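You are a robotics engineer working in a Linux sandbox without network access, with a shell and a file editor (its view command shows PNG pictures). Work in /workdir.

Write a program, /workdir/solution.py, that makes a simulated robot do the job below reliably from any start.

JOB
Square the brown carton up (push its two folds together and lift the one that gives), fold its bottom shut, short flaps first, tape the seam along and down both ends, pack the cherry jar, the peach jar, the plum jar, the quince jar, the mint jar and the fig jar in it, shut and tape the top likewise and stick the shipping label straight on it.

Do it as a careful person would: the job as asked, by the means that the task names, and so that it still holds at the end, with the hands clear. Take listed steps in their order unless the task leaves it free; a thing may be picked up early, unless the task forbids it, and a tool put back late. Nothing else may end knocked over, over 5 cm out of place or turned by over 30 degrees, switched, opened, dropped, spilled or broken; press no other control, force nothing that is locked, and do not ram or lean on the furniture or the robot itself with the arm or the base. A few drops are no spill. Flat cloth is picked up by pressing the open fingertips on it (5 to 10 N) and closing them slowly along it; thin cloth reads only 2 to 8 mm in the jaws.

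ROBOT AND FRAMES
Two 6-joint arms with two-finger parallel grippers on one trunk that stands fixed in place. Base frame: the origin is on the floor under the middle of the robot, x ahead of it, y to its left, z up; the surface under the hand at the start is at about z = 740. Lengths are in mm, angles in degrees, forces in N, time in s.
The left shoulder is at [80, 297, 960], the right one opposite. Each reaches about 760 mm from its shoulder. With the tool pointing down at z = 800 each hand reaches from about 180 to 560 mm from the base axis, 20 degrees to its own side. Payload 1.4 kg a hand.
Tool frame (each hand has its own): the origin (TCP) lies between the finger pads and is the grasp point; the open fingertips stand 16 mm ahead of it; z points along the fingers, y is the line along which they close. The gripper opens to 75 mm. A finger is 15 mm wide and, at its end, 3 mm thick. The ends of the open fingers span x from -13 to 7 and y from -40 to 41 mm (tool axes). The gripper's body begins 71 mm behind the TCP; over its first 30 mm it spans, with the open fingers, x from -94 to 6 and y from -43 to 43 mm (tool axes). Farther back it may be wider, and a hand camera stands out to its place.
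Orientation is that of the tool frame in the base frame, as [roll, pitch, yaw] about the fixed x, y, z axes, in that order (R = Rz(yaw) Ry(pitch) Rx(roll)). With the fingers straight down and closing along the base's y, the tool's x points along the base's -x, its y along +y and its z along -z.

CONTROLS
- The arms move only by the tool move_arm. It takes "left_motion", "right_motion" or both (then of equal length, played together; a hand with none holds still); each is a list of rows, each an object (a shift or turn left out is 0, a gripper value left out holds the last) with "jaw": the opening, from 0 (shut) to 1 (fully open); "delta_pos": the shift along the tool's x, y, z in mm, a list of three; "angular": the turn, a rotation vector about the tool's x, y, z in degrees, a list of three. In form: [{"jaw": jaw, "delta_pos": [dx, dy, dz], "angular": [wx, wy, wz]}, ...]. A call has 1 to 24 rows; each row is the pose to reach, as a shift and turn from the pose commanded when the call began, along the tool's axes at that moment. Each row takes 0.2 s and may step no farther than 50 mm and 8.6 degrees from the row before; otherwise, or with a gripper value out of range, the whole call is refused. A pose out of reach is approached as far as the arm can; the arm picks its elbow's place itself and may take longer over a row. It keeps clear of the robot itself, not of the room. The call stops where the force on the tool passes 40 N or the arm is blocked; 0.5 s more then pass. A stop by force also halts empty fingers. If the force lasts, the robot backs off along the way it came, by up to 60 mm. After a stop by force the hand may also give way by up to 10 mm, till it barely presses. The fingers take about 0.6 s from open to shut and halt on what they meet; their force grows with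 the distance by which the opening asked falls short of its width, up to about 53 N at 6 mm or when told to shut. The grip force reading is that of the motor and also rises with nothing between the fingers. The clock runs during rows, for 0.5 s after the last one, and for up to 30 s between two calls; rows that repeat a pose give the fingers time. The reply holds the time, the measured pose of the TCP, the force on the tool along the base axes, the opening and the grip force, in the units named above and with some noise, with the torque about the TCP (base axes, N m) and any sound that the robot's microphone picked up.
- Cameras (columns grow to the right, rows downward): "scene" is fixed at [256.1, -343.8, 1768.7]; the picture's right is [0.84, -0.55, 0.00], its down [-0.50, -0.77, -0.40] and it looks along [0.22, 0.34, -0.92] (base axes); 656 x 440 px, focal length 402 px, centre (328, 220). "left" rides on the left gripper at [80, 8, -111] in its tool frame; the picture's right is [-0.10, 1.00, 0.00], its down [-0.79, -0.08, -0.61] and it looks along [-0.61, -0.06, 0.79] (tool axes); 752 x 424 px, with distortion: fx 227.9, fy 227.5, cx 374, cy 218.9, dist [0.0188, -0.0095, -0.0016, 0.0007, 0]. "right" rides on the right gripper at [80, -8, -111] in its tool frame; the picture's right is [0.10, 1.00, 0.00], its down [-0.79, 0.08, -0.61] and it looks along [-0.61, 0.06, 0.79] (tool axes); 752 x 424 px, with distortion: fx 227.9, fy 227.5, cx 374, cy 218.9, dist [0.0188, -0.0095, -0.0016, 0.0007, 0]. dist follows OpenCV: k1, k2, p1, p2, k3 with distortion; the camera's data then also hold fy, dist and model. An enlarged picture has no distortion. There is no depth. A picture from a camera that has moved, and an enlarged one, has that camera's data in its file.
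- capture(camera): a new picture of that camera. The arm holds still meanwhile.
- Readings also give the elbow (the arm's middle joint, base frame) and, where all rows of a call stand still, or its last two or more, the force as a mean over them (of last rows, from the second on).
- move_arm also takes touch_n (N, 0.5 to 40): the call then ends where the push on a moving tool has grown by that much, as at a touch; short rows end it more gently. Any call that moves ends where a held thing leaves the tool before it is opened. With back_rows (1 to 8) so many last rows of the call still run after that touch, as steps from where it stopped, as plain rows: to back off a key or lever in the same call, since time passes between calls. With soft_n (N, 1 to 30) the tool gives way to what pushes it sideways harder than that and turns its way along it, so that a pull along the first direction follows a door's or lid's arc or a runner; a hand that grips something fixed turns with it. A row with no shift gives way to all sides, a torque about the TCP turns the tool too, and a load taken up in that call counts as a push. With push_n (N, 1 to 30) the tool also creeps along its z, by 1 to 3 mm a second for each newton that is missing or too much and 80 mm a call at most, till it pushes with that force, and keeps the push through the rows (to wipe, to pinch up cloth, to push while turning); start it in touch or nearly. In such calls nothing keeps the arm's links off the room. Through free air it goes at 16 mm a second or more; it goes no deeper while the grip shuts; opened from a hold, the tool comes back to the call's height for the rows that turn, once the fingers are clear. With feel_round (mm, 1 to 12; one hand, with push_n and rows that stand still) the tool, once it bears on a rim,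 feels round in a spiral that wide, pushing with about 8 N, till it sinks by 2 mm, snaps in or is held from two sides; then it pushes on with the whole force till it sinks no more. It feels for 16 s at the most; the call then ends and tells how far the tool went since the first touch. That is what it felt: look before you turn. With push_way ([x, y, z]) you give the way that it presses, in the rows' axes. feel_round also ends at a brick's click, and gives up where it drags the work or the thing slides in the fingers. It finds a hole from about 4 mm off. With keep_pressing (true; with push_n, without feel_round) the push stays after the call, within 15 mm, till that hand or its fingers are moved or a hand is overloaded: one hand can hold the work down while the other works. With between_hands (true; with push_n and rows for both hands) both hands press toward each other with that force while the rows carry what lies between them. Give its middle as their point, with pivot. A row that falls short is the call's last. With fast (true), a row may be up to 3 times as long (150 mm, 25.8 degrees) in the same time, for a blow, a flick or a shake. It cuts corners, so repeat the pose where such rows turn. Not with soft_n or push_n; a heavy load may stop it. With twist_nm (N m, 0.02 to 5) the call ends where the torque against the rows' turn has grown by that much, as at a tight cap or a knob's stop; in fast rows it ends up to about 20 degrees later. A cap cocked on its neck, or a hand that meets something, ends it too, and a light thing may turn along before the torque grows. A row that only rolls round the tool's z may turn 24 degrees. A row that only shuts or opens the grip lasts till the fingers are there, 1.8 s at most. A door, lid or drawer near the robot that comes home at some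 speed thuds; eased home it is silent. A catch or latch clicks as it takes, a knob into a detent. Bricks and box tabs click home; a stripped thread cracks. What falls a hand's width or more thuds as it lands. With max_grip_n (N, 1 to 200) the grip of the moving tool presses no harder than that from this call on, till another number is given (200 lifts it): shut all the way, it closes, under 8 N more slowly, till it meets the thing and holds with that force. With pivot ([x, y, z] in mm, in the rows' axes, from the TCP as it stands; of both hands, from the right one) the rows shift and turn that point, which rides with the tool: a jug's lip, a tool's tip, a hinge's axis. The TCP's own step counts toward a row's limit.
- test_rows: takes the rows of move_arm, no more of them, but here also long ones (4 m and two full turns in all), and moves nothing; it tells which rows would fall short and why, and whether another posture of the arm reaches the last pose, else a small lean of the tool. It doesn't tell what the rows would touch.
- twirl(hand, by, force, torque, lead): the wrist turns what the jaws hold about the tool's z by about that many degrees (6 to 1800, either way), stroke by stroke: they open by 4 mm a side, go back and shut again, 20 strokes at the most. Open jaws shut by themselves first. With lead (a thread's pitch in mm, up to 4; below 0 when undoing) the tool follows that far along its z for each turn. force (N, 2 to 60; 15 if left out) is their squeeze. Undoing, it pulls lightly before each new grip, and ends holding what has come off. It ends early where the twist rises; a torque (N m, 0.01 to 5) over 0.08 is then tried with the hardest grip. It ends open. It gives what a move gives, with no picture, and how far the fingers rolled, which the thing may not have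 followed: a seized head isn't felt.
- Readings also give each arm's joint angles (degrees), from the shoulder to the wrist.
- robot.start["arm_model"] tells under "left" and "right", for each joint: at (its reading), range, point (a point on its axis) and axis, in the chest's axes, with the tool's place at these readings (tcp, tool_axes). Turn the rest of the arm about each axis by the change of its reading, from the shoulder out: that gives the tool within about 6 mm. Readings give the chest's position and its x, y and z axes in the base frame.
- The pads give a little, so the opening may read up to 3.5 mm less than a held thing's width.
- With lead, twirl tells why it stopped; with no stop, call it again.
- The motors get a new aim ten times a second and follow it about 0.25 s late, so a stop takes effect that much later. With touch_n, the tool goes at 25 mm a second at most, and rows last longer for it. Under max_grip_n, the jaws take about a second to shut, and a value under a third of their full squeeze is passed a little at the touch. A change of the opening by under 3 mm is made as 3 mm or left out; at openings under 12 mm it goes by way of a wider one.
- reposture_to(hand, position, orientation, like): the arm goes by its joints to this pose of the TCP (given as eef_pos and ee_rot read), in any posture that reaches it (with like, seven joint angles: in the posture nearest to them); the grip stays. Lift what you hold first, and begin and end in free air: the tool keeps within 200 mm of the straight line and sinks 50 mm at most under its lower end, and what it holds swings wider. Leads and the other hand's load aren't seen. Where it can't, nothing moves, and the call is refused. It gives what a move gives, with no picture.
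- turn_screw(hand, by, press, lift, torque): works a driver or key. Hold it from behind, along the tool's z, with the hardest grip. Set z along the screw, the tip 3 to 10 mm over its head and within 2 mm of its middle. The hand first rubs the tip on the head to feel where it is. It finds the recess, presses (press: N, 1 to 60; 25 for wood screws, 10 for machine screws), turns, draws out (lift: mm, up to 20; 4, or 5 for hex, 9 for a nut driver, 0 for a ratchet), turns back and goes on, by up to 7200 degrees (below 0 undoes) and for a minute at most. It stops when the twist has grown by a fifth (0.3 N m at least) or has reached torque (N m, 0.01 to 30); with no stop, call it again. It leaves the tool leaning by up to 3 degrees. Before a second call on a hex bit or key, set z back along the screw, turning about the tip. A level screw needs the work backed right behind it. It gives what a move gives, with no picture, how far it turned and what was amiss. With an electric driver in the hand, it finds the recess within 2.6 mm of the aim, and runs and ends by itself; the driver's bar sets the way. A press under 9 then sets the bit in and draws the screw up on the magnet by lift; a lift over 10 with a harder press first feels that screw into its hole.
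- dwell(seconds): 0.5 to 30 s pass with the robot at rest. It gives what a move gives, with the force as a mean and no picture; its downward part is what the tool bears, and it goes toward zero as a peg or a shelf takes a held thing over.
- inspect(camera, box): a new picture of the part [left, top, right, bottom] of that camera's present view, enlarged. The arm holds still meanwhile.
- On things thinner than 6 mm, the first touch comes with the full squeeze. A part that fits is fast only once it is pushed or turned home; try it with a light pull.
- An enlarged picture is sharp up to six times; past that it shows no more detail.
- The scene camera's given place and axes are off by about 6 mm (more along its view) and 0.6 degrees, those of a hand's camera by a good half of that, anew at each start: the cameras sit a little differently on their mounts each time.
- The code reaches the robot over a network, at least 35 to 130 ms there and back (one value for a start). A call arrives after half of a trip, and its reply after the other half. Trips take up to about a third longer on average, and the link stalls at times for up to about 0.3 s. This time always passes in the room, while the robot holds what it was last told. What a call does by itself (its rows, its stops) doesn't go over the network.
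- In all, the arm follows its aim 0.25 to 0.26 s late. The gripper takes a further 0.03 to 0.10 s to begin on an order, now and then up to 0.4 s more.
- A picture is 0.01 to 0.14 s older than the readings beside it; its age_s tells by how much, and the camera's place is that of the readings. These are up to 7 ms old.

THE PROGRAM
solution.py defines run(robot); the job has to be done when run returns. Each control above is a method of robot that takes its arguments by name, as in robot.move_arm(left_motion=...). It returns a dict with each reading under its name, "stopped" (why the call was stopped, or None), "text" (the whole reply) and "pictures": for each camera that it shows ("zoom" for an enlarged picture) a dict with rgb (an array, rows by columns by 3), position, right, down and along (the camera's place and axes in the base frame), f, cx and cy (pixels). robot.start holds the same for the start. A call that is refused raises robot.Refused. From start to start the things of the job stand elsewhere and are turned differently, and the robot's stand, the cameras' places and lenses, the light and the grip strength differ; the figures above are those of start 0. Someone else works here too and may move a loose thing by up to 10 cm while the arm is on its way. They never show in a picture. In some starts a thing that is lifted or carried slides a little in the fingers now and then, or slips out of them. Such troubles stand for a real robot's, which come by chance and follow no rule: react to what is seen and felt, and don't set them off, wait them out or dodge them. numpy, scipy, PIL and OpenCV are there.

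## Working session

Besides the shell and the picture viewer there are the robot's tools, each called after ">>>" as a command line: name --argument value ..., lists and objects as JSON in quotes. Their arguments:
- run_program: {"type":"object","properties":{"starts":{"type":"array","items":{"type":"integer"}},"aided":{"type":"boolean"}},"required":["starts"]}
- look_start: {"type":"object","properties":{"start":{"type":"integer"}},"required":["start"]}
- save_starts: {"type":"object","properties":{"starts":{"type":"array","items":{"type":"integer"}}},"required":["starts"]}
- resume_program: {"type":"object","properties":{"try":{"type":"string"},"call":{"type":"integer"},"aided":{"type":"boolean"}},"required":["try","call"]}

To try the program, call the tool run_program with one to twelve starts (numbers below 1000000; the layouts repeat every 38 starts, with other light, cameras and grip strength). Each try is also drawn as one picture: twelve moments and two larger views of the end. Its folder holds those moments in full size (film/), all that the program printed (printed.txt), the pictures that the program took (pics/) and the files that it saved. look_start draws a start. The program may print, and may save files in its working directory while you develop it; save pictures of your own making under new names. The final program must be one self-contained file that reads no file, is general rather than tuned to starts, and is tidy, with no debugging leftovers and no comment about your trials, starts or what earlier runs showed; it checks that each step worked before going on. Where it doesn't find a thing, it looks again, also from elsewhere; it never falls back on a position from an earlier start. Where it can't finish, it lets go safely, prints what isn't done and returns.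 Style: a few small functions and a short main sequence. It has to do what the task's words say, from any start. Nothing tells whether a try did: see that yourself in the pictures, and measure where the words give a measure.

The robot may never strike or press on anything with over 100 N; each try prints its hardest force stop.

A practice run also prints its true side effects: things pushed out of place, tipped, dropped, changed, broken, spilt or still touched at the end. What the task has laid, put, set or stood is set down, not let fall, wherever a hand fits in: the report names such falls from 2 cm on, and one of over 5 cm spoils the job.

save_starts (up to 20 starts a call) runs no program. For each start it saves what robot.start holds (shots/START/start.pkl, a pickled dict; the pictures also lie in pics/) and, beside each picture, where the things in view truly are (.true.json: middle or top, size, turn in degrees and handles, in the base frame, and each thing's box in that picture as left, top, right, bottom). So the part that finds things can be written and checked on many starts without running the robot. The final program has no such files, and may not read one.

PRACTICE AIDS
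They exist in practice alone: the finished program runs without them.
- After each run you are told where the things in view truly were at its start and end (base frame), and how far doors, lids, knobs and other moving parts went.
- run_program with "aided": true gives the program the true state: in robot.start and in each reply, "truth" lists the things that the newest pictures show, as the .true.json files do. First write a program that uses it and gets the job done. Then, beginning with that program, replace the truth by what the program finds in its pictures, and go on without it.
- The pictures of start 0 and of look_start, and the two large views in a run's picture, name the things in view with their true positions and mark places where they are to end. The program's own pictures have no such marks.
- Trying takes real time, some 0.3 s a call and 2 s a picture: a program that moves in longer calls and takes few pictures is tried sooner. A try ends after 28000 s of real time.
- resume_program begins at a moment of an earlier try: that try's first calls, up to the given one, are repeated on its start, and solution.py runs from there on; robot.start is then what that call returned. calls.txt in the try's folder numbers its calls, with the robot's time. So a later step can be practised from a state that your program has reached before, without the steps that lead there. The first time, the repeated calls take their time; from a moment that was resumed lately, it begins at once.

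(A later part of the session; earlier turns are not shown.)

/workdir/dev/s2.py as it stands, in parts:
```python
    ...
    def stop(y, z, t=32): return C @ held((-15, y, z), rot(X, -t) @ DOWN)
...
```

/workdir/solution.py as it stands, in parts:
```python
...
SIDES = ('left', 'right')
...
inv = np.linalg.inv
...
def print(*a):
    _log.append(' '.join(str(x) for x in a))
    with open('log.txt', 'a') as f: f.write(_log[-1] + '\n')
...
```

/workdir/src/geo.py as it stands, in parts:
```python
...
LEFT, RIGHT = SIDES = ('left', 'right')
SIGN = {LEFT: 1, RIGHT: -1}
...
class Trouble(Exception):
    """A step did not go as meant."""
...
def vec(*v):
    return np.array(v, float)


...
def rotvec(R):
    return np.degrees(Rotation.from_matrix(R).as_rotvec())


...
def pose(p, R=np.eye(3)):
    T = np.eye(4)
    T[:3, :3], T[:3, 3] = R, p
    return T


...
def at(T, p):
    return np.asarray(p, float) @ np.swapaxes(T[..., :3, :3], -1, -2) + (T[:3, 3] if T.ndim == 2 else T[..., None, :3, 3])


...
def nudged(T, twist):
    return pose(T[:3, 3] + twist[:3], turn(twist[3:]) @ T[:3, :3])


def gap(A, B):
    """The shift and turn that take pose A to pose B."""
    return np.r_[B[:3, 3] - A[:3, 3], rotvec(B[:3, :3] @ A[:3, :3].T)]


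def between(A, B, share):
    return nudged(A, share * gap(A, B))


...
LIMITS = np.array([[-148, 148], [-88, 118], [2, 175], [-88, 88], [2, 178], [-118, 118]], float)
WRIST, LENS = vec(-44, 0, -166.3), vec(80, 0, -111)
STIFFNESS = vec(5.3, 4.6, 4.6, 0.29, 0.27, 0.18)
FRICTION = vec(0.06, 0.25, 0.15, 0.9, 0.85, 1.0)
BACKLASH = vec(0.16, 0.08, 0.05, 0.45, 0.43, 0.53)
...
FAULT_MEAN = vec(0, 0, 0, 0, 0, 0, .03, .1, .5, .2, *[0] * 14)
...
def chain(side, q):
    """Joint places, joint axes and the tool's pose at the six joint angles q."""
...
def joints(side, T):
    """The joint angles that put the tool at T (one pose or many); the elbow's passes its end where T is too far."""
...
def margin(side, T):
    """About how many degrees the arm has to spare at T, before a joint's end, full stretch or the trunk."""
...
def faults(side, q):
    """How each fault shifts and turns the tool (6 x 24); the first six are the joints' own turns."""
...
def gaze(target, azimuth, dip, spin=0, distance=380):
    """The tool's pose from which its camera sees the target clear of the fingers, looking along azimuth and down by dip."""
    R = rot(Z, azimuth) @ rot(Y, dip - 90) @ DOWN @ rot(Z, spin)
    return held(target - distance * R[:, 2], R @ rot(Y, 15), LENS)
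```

```bash
cd /workdir/src; cat > arms.py <<'EOF'


# ---------------------------------------------------------------- moving the arms

class Arm:
    """One arm: what it was last told, what it bears, and how its true pose differs from its readings."""

    def __init__(self, side, reply):
        self.side, self.fault, self.jaw = side, FAULT_MEAN, 75.0
        self.unload()
        self.read(reply)
        self.rebase()

    def unload(self):
        self.spot, self.weight, self.centre = vec(0, 0, 12), 0.0, np.zeros(3)

    def read(self, reply):
        s = self.side
        self.reading = pose(reply[s + '_eef_pos'], Rotation.from_euler('xyz', reply[s + '_ee_rot'], degrees=True).as_matrix())
        self.angles, self.width = np.delete(reply[s + '_joint angles'], 2), reply[s + '_grip_width']

    def rebase(self):
        self.told, self.q, self.drift, self.push = self.reading, self.angles, np.zeros(6), np.zeros(3)
        self.goal = self.true()

    def learn(self, fault):
        self.goal = nudged(self.goal, faults(self.side, self.angles)[:, :18] @ (fault - self.fault)[:18])
        self.fault = fault

    def lag(self):
        return joints(self.side, self.told) - self.angles

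    def slack(self):
        return -BACKLASH * np.clip(self.lag() / FRICTION, -1, 1)

    def true(self):
        F = faults(self.side, self.angles)
        return nudged(self.reading, F[:, :18] @ self.fault[:18] + F[:, :6] @ self.slack())

    def behind(self):
        """How far the working spot of the tool falls short of its goal."""
        return at(self.goal, self.spot) - at(self.true(), self.spot)

    def give(self, q, spot):
        """Degrees that each joint gives way for a newton at this spot of the tool."""
        P, A, T = chain(self.side, q)
        return np.cross(A, at(T, spot) - P) / 1000 / STIFFNESS[:, None]

    def sag(self, q):
        return self.weight * self.give(q, self.centre)[:, 2]

    def force(self):
        """The force with which the working spot pushes, from how far the joints give way."""
        doubt = FRICTION + 0.25
        return np.linalg.lstsq(self.give(self.angles, self.spot) / doubt[:, None], (self.lag() - self.sag(self.angles)) / doubt, rcond=None)[0]

    def order(self, T, push):
        """The pose to command so that the tool, coming along its path and pushing, truly gets to T."""
        q = self.q
        for _ in range(2):
            q = joints(self.side, nudged(T, -faults(self.side, q)[:, :18] @ self.fault[:18]))
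        self.drift, self.q = np.clip(self.drift + (q - self.q) / 0.3, -1, 1), q
        q = q + 0.9 * self.drift * (FRICTION + BACKLASH) + self.give(q, self.spot) @ push + self.sag(q)
        return chain(self.side, np.clip(q, np.maximum(LIMITS[:, 0] + 0.5, (-180, -180, 17, -180, 0, -180)), LIMITS[:, 1] - 0.5))[2]


class Rig:
    """Both arms, driven by true poses."""

    def __init__(self, robot):
        self.robot = robot
        self.arm = {s: Arm(s, robot.start) for s in SIDES}

    def call(self, name, **args):
        reply = getattr(self.robot, name)(**args)
        if 'left_eef_pos' in reply:
            for arm in self.arm.values():
                arm.read(reply)
        return reply

    def goal(self, side):
        return self.arm[side].goal

    def settle(self, side):
        """Makes the commanded pose known again after a stop."""
        T = self.arm[side].reading
        self.arm[side].rebase()
        try:
            self.call('reposture_to', hand=side, position=T[:3, 3].tolist(), orientation=Rotation.from_matrix(T[:3, :3]).as_euler('xyz', degrees=True).tolist())
        except self.robot.Refused:
            pass

    def rows(self, paths, pushes, step):
        """Cuts the hands' paths into rows; each holds the hands' goals and the poses to command for them."""
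        legs = max(map(len, paths.values()))
        paths = {s: [self.goal(s)] + path + path[-1:] * (legs - len(path)) for s, path in paths.items()}

        def pieces(starts, ends, shift, swing):
            gaps = np.array([gap(starts[s], ends[s]) for s in paths])
            count = int(max(norm(gaps[:, :3], axis=1).max() / shift, norm(gaps[:, 3:], axis=1).max() / swing) - 1e-6) + 1
            return [(k / count, {s: between(starts[s], ends[s], k / count) for s in paths}) for k in range(1, count + 1)]

        last, rows = {s: self.arm[s].told for s in paths}, []
        for leg in range(legs):
            for share, goals in pieces({s: p[leg] for s, p in paths.items()}, {s: p[leg + 1] for s, p in paths.items()}, step, np.clip(step / 5, 4, 7.5)):
                share = (leg + share) / legs
                orders = {s: self.arm[s].order(goals[s], (1 - share) * self.arm[s].push + share * pushes[s]) for s in paths}
                rows += [(goals, part) for _, part in pieces(last, orders, 49, 8.4)]
                last = orders
        return rows

    def move(self, paths, step=30.0, jaw=None, push=None, hold=0, **options):
        """Plays the hands' paths together, step mm a row, ending with these jaw openings and pushes."""
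        paths = {s: [path] if isinstance(path, np.ndarray) else list(path) for s, path in paths.items()}
        pushes = {s: np.asarray((push or {}).get(s, self.arm[s].push), float) for s in paths}
        for s, width in (jaw or {}).items():
            self.arm[s].jaw = float(np.clip(width, 0, 75))
        rows = self.rows(paths, pushes, step)
        rows += rows[-1:] * hold
        for first in range(0, len(rows), 24):
            part = rows[first:first + 24]
            motion = {s + '_motion': [{'jaw': self.arm[s].jaw / 75, 'delta_pos': D[:3, 3].tolist(), 'angular': rotvec(D[:3, :3]).tolist()}
                                      for D in (inv(self.arm[s].told) @ orders[s] for _, orders in part)] for s in paths}
            reply = self.call('move_arm', **motion, **options)
            if reply['stopped'] or 'out of reach' in reply['text']:
                for s in paths:
                    self.settle(s)
                raise Trouble(reply['stopped'] or 'a pose was out of reach')
            for s in paths:
                self.arm[s].goal, self.arm[s].told, self.arm[s].push = part[-1][0][s], part[-1][1][s], pushes[s]

    def go(self, side, *path, jaw=None, push=None, **options):
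        self.move({side: path or [self.goal(side)]}, jaw=None if jaw is None else {side: jaw}, push=None if push is None else {side: push}, **options)

    def grip(self, side, width, **options):
        self.go(side, jaw=width, hold=3, **options)
        return self.arm[side].width


def sweep(side, A, B):
    """A way from A to B on which the joints turn evenly."""
    a, b = joints(side, A), joints(side, B)
    count = int(max(np.abs(b - a).max() / 6, norm(gap(A, B)[:3]) / 35, norm(gap(A, B)[3:]) / 6.5)) + 1
    return [chain(side, a + (b - a) * k / count)[2] for k in range(1, count)] + [B]
EOF
cat > x1.py <<'EOF'

import pickle
def run(robot):
    g = Rig(robot); out = []
    def shot(s):
        r = g.call('capture', camera=s); p = dict(r['pictures'][s]); A = g.arm[s]
        p['rgb'] = cv2.imencode('.png', p['rgb'])[1]
        out.append(dict(side=s, pic=p, reading=A.reading, angles=A.angles, slack=A.slack(), width=A.width, truth=r.get('truth')))
    def mirror(s, target, az, dip, spin, d): return gaze(vec(target[0], target[1] * SIGN[s], target[2]), az * SIGN[s], dip, spin * SIGN[s], d)
    home = {s: mirror(s, (450, 40, 760), -50, 52, 0, 500) for s in SIDES}
    g.move({s: sweep(s, g.goal(s), home[s]) for s in SIDES}, jaw={s: 0 for s in SIDES}, step=45)
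    for s in SIDES: shot(s)
    for s in SIDES:
        for a in ((-50, 45, 90, 380), (-20, 45, -30, 380), (-20, 45, -90, 320), (-70, 75, -110, 320), (-90, 40, -30, 320), (-60, 25, -60, 380), (-80, 30, 30, 380)):
            try: g.go(s, *sweep(s, g.goal(s), mirror(s, (430, 20 * SIGN[s], 750), *a)), step=45)
            except Trouble as e: print(s, a, e)
            shot(s)
        for t, az in (((560, 230, 770), -10), ((520, 440, 770), 15), ((360, 400, 770), 15)):
            g.go(s, *sweep(s, g.goal(s), mirror(s, t, az, 60 if t[0] > 400 else 80, 0, 420)), step=45); shot(s)
        g.go(s, *sweep(s, g.goal(s), home[s]), step=45)
    pickle.dump(out, open('views.pkl', 'wb'))
EOF
cat geo.py arms.py x1.py > ../solution.py; python3 - <<'EOF'
exec(open('geo.py').read())
np.set_printoptions(precision=0,suppress=True,linewidth=200)
for t,a in (((450,40,760),(-50,52,0,500)),((560,230,770),(-10,60,0,420)),((520,440,770),(15,60,0,420)),((360,400,770),(15,80,0,420)))+tuple(((430,20,750),a) for a in ((-50, 45, 90, 380), (-20, 45, -30, 380), (-20, 45, -90, 320), (-70, 75, -110, 320), (-90, 40, -30, 320), (-60, 25, -60, 380), (-80, 30, 30, 380))):
    T=gaze(vec(*t),*a); print(T[:3,3],at(T,LENS),joints(LEFT,T),round(margin(LEFT,T)))
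EOF
```

```text
[ 327.  186. 1083.] [ 252.  276. 1154.] [ 21.  -2.  83.  79.  79. -27.] 9
[ 458.  248. 1047.] [ 353.  266. 1134.] [ 7. 30. 51. 85. 89. -2.] 3
[ 420.  413. 1047.] [ 317.  386. 1134.] [-17.  22.  61.  81.  89.  -2.] 7
[ 357.  399. 1066.] [ 290.  381. 1184.] [-18.  30.  47. 108.  90.  -3.] -20
[278. 125. 928.] [ 257.  226. 1019.] [ 60. -29. 157.  10. 112. -82.] 18
[299.  94. 958.] [ 178.  112. 1019.] [ 36. -13. 125.  35.  91.  43.] 21
[319. 112. 886.] [217.  97. 976.] [ 21. -11. 159. -13.  75.  91.] 16
[450.  97. 931.] [ 402.   98. 1059.] [14. 45. 60. 76. 66. 52.] 12
[454. 140. 906.] [430. 265. 956.] [ 12.  42.  67.  71.  52. -51.] 17
[357. 230. 879.] [258. 318. 911.] [-13.  19. 122.  35.  32. -19.] 28
[372. 210. 912.] [373. 344. 940.] [  1.  -5. 133.  30.  47. -96.] 22
```

```bash
cd /workdir; ls; ls src dev
```

```text
dev
pics
runs
shots
solution.py
src
start0
dev:
b.py
base.py
cal1.py
cal2.py
cal29.pkl
cal3.py
cal37.pkl
cal4.py
cal5.py
calv.py
dbg.py
e1.py
e10.py
e11.py
e12.py
e13.py
e14.py
e15.py
e16.py
e17.py
e18.py
e19.py
e2.py
e20.py
e3.py
e4.py
e5.py
e6.py
e7.py
e7b.py
e8.py
e9.py
fast.py
kin.py
l.sh
lay.py
m.py
ortho.py
rig.py
rig0.py
s1.py
s2.py
s3.py
s3x.py
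s4.py
s5.py
s6.py
s7.py
s8.py
t1.py
t10.py
t11.py
t2.py
t3.py
t4.py
t5.py
t6.py
t7.py
t8.py
t9.py

src:
arms.py
geo.py
t1.py
x1.py
```

```bash
cd /workdir/src; cat geo.py arms.py x1.py
```

```text
"""Erects, packs, tapes and labels a carton. Millimetres, degrees and newtons; poses are 4 x 4 matrices in the base frame."""
import cv2
import numpy as np
from numpy.linalg import inv, norm
from scipy.ndimage import gaussian_filter1d, map_coordinates
from scipy.optimize import linear_sum_assignment
from scipy.spatial.transform import Rotation

TABLE = 740.0
LEFT, RIGHT = SIDES = ('left', 'right')
SIGN = {LEFT: 1, RIGHT: -1}
X, Y, Z = np.eye(3)
DOWN = np.diag([-1.0, 1.0, -1.0])


class Trouble(Exception):
    """A step did not go as meant."""


# ---------------------------------------------------------------- geometry

def vec(*v):
    return np.array(v, float)


def unit(v):
    return np.asarray(v, float) / norm(v, axis=-1, keepdims=True)


def sincos(deg):
    return np.sin(np.radians(deg)), np.cos(np.radians(deg))


def bearing(v):
    return np.degrees(np.arctan2(v[1], v[0]))


def wrapped(deg, period=360):
    return (deg + period / 2) % period - period / 2


def turn(w):
    return cv2.Rodrigues(np.radians(np.asarray(w, float)))[0]


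def rot(axis, deg):
    return turn(unit(axis) * deg)


def rotvec(R):
    return np.degrees(Rotation.from_matrix(R).as_rotvec())


def frame(z, x):
    """Axes with the third along z and the first as near to x as can be."""
    z = unit(z)
    x = unit(x - np.dot(x, z) * z)
    return np.column_stack([x, np.cross(z, x), z])


def pose(p, R=np.eye(3)):
    T = np.eye(4)
    T[:3, :3], T[:3, 3] = R, p
    return T


def placed(x, y, yaw, z=TABLE):
    return pose((x, y, z), rot(Z, yaw))


def held(p, R, spot=(0, 0, 16)):
    """The pose with axes R that brings this spot of the tool (by default its tip) to p."""
    return pose(p - R @ vec(*spot), R)


def at(T, p):
    return np.asarray(p, float) @ np.swapaxes(T[..., :3, :3], -1, -2) + (T[:3, 3] if T.ndim == 2 else T[..., None, :3, 3])


def raised(T, height):
    return pose(T[:3, 3] + height * Z, T[:3, :3])


def nudged(T, twist):
    return pose(T[:3, 3] + twist[:3], turn(twist[3:]) @ T[:3, :3])


def gap(A, B):
    """The shift and turn that take pose A to pose B."""
    return np.r_[B[:3, 3] - A[:3, 3], rotvec(B[:3, :3] @ A[:3, :3].T)]


def between(A, B, share):
    return nudged(A, share * gap(A, B))


def grid(*axes):
    return np.stack(np.meshgrid(*axes, indexing='ij'), -1).reshape(-1, len(axes)).astype(float)


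# ---------------------------------------------------------------- the arms' build

LIMITS = np.array([[-148, 148], [-88, 118], [2, 175], [-88, 88], [2, 178], [-118, 118]], float)
WRIST, LENS = vec(-44, 0, -166.3), vec(80, 0, -111)
STIFFNESS = vec(5.3, 4.6, 4.6, 0.29, 0.27, 0.18)
FRICTION = vec(0.06, 0.25, 0.15, 0.9, 0.85, 1.0)
BACKLASH = vec(0.16, 0.08, 0.05, 0.45, 0.43, 0.53)
# An arm's hidden faults: joint zeros, sag under gravity, mounting, link lengths, camera mount.
FAULT_MEAN = vec(0, 0, 0, 0, 0, 0, .03, .1, .5, .2, *[0] * 14)
FAULT_SPREAD = vec(1, 1, 1.2, 1.8, 1.5, 2.2, .1, .15, .6, .5, 6, 4, 3, .3, .3, 2, 2, 2, 2.5, 2.5, 2.5, .35, .35, .35)


def chain(side, q):
    """Joint places, joint axes and the tool's pose at the six joint angles q."""
    s = SIGN[side]
    places = [vec(x, 300 * s, z) for x, z in ((60, 919), (80, 960), (80, 1224), (325, 1284), (325, 1210), (325, 1175))]
    T, P, A = np.eye(4), [], []
    for p, a, deg in zip(places, (-s * Z, Y, Y, Y, s * X, s * Z), q - vec(0, 0, 90, 90, 90, 0)):
        P.append(at(T, p))
        A.append(T[:3, :3] @ a)
        T = T @ held(p, turn(a * deg), p)
    return np.array(P), np.array(A), T @ pose((281, 300 * s, 1043.7), DOWN)


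def joints(side, T):
    """The joint angles that put the tool at T (one pose or many); the elbow's passes its end where T is too far."""
    s, R, upper, fore = SIGN[side], T[..., :3, :3], 264, np.hypot(245, 60)
    w = T[..., :3, 3] + R @ WRIST - (60, 300 * s, 960)
    swing = np.arctan2(w[..., 1], w[..., 0])
    c, n = np.cos(swing), np.sin(swing)
    z, x, w = [(c * v[..., 0] + n * v[..., 1], c * v[..., 1] - n * v[..., 0], v[..., 2]) for v in (R[..., 2], R[..., 0], w)]
    pitch, lean = np.arctan2(-z[0], -z[2]), np.arcsin(np.clip(z[1], -1, 1))
    c, n = np.cos(pitch), np.sin(pitch)
    out, up = w[0] + 74 * n - 20, w[2] + 74 * c
    stretch = (out ** 2 + up ** 2 - upper ** 2 - fore ** 2) / (2 * upper * fore)
    bend = np.arccos(np.clip(stretch, -1, 1)) - np.maximum(stretch - 1, 0)
    shoulder = np.arctan2(out, up) - np.arctan2(fore * np.sin(bend), upper + fore * np.cos(bend))
    elbow = bend + np.arctan2(60, 245)
    roll = np.arctan2(-np.sin(lean) * (n * x[0] + c * x[2]) - np.cos(lean) * x[1], n * x[2] - c * x[0])
    wrist = wrapped(pitch - shoulder - elbow + np.pi, 2 * np.pi)
    return np.degrees(np.stack([-s * swing, shoulder, elbow, wrist, np.pi / 2 + s * lean, s * roll], -1))


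def margin(side, T):
    """About how many degrees the arm has to spare at T, before a joint's end, full stretch or the trunk."""
    q = joints(side, T)
    ends = np.minimum(q - LIMITS[:, 0], LIMITS[:, 1] - q).min(-1)
    parts = at(T, [WRIST, LENS + (25, 0, 0)])
    trunk = np.maximum(parts[..., 0] - (185, 150), parts[..., 2] - (975, 945)).min(-1)
    return np.minimum(np.minimum(ends, (q[..., 2] - 28) / 1.5), trunk / 3)


def faults(side, q):
    """How each fault shifts and turns the tool (6 x 24); the first six are the joints' own turns."""
    P, A, T = chain(side, q)

    def spin(axis, centre):
        return np.r_[np.radians(np.cross(axis, T[:3, 3] - centre)), axis]

    def slide(axis):
        return np.r_[axis, 0, 0, 0]

    masses = [(1.45, (P[1] + P[2]) / 2), (1.0, (P[2] + P[3]) / 2), (0.45, 0.3 * P[3] + 0.7 * P[4]), (0.4, P[5]), (0.7, at(T, (-35, 0, -90)))]
    turns = [spin(a, c) for a, c in zip(A, P)]
    sags = [turns[j] * sum(A[j] @ np.cross(c - P[j], -0.00981 * m * Z) for m, c in masses[j - 1:]) for j in (1, 2, 3, 4)]
    mounting = [slide(a) for a in (X, Y, Z)] + [spin(a, P[0]) for a in (X, Y)]
    lengths = [slide(unit(P[j + 1] - P[j])) for j in (1, 2, 3)]
    camera = [slide(a) for a in T[:3, :3].T] + [spin(a, at(T, LENS)) for a in T[:3, :3].T]
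    return np.array(turns + sags + mounting + lengths + camera).T


def gaze(target, azimuth, dip, spin=0, distance=380):
    """The tool's pose from which its camera sees the target clear of the fingers, looking along azimuth and down by dip."""
    R = rot(Z, azimuth) @ rot(Y, dip - 90) @ DOWN @ rot(Z, spin)
    return held(target - distance * R[:, 2], R @ rot(Y, 15), LENS)


# ---------------------------------------------------------------- moving the arms

class Arm:
    """One arm: what it was last told, what it bears, and how its true pose differs from its readings."""

    def __init__(self, side, reply):
        self.side, self.fault, self.jaw = side, FAULT_MEAN, 75.0
        self.unload()
        self.read(reply)
        self.rebase()

    def unload(self):
        self.spot, self.weight, self.centre = vec(0, 0, 12), 0.0, np.zeros(3)

    def read(self, reply):
        s = self.side
        self.reading = pose(reply[s + '_eef_pos'], Rotation.from_euler('xyz', reply[s + '_ee_rot'], degrees=True).as_matrix())
        self.angles, self.width = np.delete(reply[s + '_joint angles'], 2), reply[s + '_grip_width']

    def rebase(self):
        self.told, self.q, self.drift, self.push = self.reading, self.angles, np.zeros(6), np.zeros(3)
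        self.goal = self.true()

    def learn(self, fault):
        self.goal = nudged(self.goal, faults(self.side, self.angles)[:, :18] @ (fault - self.fault)[:18])
        self.fault = fault

    def lag(self):
        return joints(self.side, self.told) - self.angles

    def slack(self):
        return -BACKLASH * np.clip(self.lag() / FRICTION, -1, 1)

    def true(self):
        F = faults(self.side, self.angles)
        return nudged(self.reading, F[:, :18] @ self.fault[:18] + F[:, :6] @ self.slack())

    def behind(self):
        """How far the working spot of the tool falls short of its goal."""
        return at(self.goal, self.spot) - at(self.true(), self.spot)

    def give(self, q, spot):
        """Degrees that each joint gives way for a newton at this spot of the tool."""
        P, A, T = chain(self.side, q)
        return np.cross(A, at(T, spot) - P) / 1000 / STIFFNESS[:, None]

    def sag(self, q):
        return self.weight * self.give(q, self.centre)[:, 2]

    def force(self):
        """The force with which the working spot pushes, from how far the joints give way."""
        doubt = FRICTION + 0.25
        return np.linalg.lstsq(self.give(self.angles, self.spot) / doubt[:, None], (self.lag() - self.sag(self.angles)) / doubt, rcond=None)[0]

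    def order(self, T, push):
        """The pose to command so that the tool, coming along its path and pushing, truly gets to T."""
        q = self.q
        for _ in range(2):
            q = joints(self.side, nudged(T, -faults(self.side, q)[:, :18] @ self.fault[:18]))
        self.drift, self.q = np.clip(self.drift + (q - self.q) / 0.3, -1, 1), q
        q = q + 0.9 * self.drift * (FRICTION + BACKLASH) + self.give(q, self.spot) @ push + self.sag(q)
        return chain(self.side, np.clip(q, np.maximum(LIMITS[:, 0] + 0.5, (-180, -180, 17, -180, 0, -180)), LIMITS[:, 1] - 0.5))[2]


class Rig:
    """Both arms, driven by true poses."""

    def __init__(self, robot):
        self.robot = robot
        self.arm = {s: Arm(s, robot.start) for s in SIDES}

    def call(self, name, **args):
        reply = getattr(self.robot, name)(**args)
        if 'left_eef_pos' in reply:
            for arm in self.arm.values():
                arm.read(reply)
        return reply

    def goal(self, side):
        return self.arm[side].goal

    def settle(self, side):
        """Makes the commanded pose known again after a stop."""
        T = self.arm[side].reading
        self.arm[side].rebase()
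        try:
            self.call('reposture_to', hand=side, position=T[:3, 3].tolist(), orientation=Rotation.from_matrix(T[:3, :3]).as_euler('xyz', degrees=True).tolist())
        except self.robot.Refused:
            pass

    def rows(self, paths, pushes, step):
        """Cuts the hands' paths into rows; each holds the hands' goals and the poses to command for them."""
        legs = max(map(len, paths.values()))
        paths = {s: [self.goal(s)] + path + path[-1:] * (legs - len(path)) for s, path in paths.items()}

        def pieces(starts, ends, shift, swing):
            gaps = np.array([gap(starts[s], ends[s]) for s in paths])
            count = int(max(norm(gaps[:, :3], axis=1).max() / shift, norm(gaps[:, 3:], axis=1).max() / swing) - 1e-6) + 1
            return [(k / count, {s: between(starts[s], ends[s], k / count) for s in paths}) for k in range(1, count + 1)]

        last, rows = {s: self.arm[s].told for s in paths}, []
        for leg in range(legs):
            for share, goals in pieces({s: p[leg] for s, p in paths.items()}, {s: p[leg + 1] for s, p in paths.items()}, step, np.clip(step / 5, 4, 7.5)):
                share = (leg + share) / legs
                orders = {s: self.arm[s].order(goals[s], (1 - share) * self.arm[s].push + share * pushes[s]) for s in paths}
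                rows += [(goals, part) for _, part in pieces(last, orders, 49, 8.4)]
                last = orders
        return rows

    def move(self, paths, step=30.0, jaw=None, push=None, hold=0, **options):
        """Plays the hands' paths together, step mm a row, ending with these jaw openings and pushes."""
        paths = {s: [path] if isinstance(path, np.ndarray) else list(path) for s, path in paths.items()}
        pushes = {s: np.asarray((push or {}).get(s, self.arm[s].push), float) for s in paths}
        for s, width in (jaw or {}).items():
            self.arm[s].jaw = float(np.clip(width, 0, 75))
        rows = self.rows(paths, pushes, step)
        rows += rows[-1:] * hold
        for first in range(0, len(rows), 24):
            part = rows[first:first + 24]
            motion = {s + '_motion': [{'jaw': self.arm[s].jaw / 75, 'delta_pos': D[:3, 3].tolist(), 'angular': rotvec(D[:3, :3]).tolist()}
                                      for D in (inv(self.arm[s].told) @ orders[s] for _, orders in part)] for s in paths}
            reply = self.call('move_arm', **motion, **options)
            if reply['stopped'] or 'out of reach' in reply['text']:
                for s in paths:
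                    self.settle(s)
                raise Trouble(reply['stopped'] or 'a pose was out of reach')
            for s in paths:
                self.arm[s].goal, self.arm[s].told, self.arm[s].push = part[-1][0][s], part[-1][1][s], pushes[s]

    def go(self, side, *path, jaw=None, push=None, **options):
        self.move({side: path or [self.goal(side)]}, jaw=None if jaw is None else {side: jaw}, push=None if push is None else {side: push}, **options)

    def grip(self, side, width, **options):
        self.go(side, jaw=width, hold=3, **options)
        return self.arm[side].width


def sweep(side, A, B):
    """A way from A to B on which the joints turn evenly."""
    a, b = joints(side, A), joints(side, B)
    count = int(max(np.abs(b - a).max() / 6, norm(gap(A, B)[:3]) / 35, norm(gap(A, B)[3:]) / 6.5)) + 1
    return [chain(side, a + (b - a) * k / count)[2] for k in range(1, count)] + [B]

import pickle
def run(robot):
    g = Rig(robot); out = []
    def shot(s):
        r = g.call('capture', camera=s); p = dict(r['pictures'][s]); A = g.arm[s]
        p['rgb'] = cv2.imencode('.png', p['rgb'])[1]
        out.append(dict(side=s, pic=p, reading=A.reading, angles=A.angles, slack=A.slack(), width=A.width, truth=r.get('truth')))
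    def mirror(s, target, az, dip, spin, d): return gaze(vec(target[0], target[1] * SIGN[s], target[2]), az * SIGN[s], dip, spin * SIGN[s], d)
    home = {s: mirror(s, (450, 40, 760), -50, 52, 0, 500) for s in SIDES}
    g.move({s: sweep(s, g.goal(s), home[s]) for s in SIDES}, jaw={s: 0 for s in SIDES}, step=45)
    for s in SIDES: shot(s)
    for s in SIDES:
        for a in ((-50, 45, 90, 380), (-20, 45, -30, 380), (-20, 45, -90, 320), (-70, 75, -110, 320), (-90, 40, -30, 320), (-60, 25, -60, 380), (-80, 30, 30, 380)):
            try: g.go(s, *sweep(s, g.goal(s), mirror(s, (430, 20 * SIGN[s], 750), *a)), step=45)
            except Trouble as e: print(s, a, e)
            shot(s)
        for t, az in (((560, 230, 770), -10), ((520, 440, 770), 15), ((360, 400, 770), 15)):
            g.go(s, *sweep(s, g.goal(s), mirror(s, t, az, 60 if t[0] > 400 else 80, 0, 420)), step=45); shot(s)
        g.go(s, *sweep(s, g.goal(s), home[s]), step=45)
    pickle.dump(out, open('views.pkl', 'wb'))
```

```bash
cd /workdir/src; cat > t2.py <<'E'
exec(open('geo.py').read())
for t,az in (((560,230,770),-10),((520,440,770),15),((360,400,770),15),((650,100,770),-20),((560,-400+800,790),5),((300,330,770),10)):
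    for dip in (45,55,65,75,85):
        print(t,az,dip,[int(margin(LEFT,gaze(vec(*t),az,dip,0,d))) for d in (300,340,380,420,460,500)])
E
python3 t2.py; ls ../runs | tail -3
```

```text
(560, 230, 770) -10 45 [49, 50, 41, 36, 30, 22]
(560, 230, 770) -10 55 [31, 28, 23, 17, 9, 2]
(560, 230, 770) -10 65 [0, -6, -14, -21, -28, -35]
(560, 230, 770) -10 75 [-29, -32, -38, -45, -52, -60]
(560, 230, 770) -10 85 [-50, -56, -63, -72, -83, -94]
(520, 440, 770) 15 45 [48, 38, 29, 36, 29, 21]
(520, 440, 770) 15 55 [36, 31, 25, 18, 11, 3]
(520, 440, 770) 15 65 [12, 5, -1, -12, -25, -33]
(520, 440, 770) 15 75 [-22, -27, -34, -41, -49, -57]
(520, 440, 770) 15 85 [-43, -50, -58, -65, -74, -83]
(360, 400, 770) 15 45 [8, 17, 27, 18, 8, -1]
(360, 400, 770) 15 55 [20, 31, 22, 13, 4, -4]
(360, 400, 770) 15 65 [29, 21, 12, 4, -4, -14]
(360, 400, 770) 15 75 [16, 8, 0, -9, -20, -36]
(360, 400, 770) 15 85 [0, -8, -20, -39, -48, -58]
(650, 100, 770) -20 45 [20, 25, 28, 30, 28, 23]
(650, 100, 770) -20 55 [-19, -17, -16, -16, -16, -19]
(650, 100, 770) -20 65 [-43, -43, -43, -45, -47, -50]
(650, 100, 770) -20 75 [-77, -80, -83, -89, -95, -103]
(650, 100, 770) -20 85 [-117, -123, -130, -139, -149, -160]
(560, 400, 790) 5 45 [45, 45, 39, 32, 25, 18]
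(560, 400, 790) 5 55 [26, 23, 17, 10, 3, -5]
(560, 400, 790) 5 65 [-12, -14, -20, -26, -33, -41]
(560, 400, 790) 5 75 [-33, -37, -43, -50, -58, -66]
(560, 400, 790) 5 85 [-56, -63, -71, -81, -92, -104]
(300, 330, 770) 10 45 [8, 17, 13, 2, -33, -48]
(300, 330, 770) 10 55 [20, 23, 13, 4, -4, -14]
(300, 330, 770) 10 65 [27, 18, 9, 0, -8, -18]
(300, 330, 770) 10 75 [19, 10, 2, -6, -16, -27]
(300, 330, 770) 10 85 [9, 0, -8, -18, -30, -52]
055_start37
056_start37
057_start37
```

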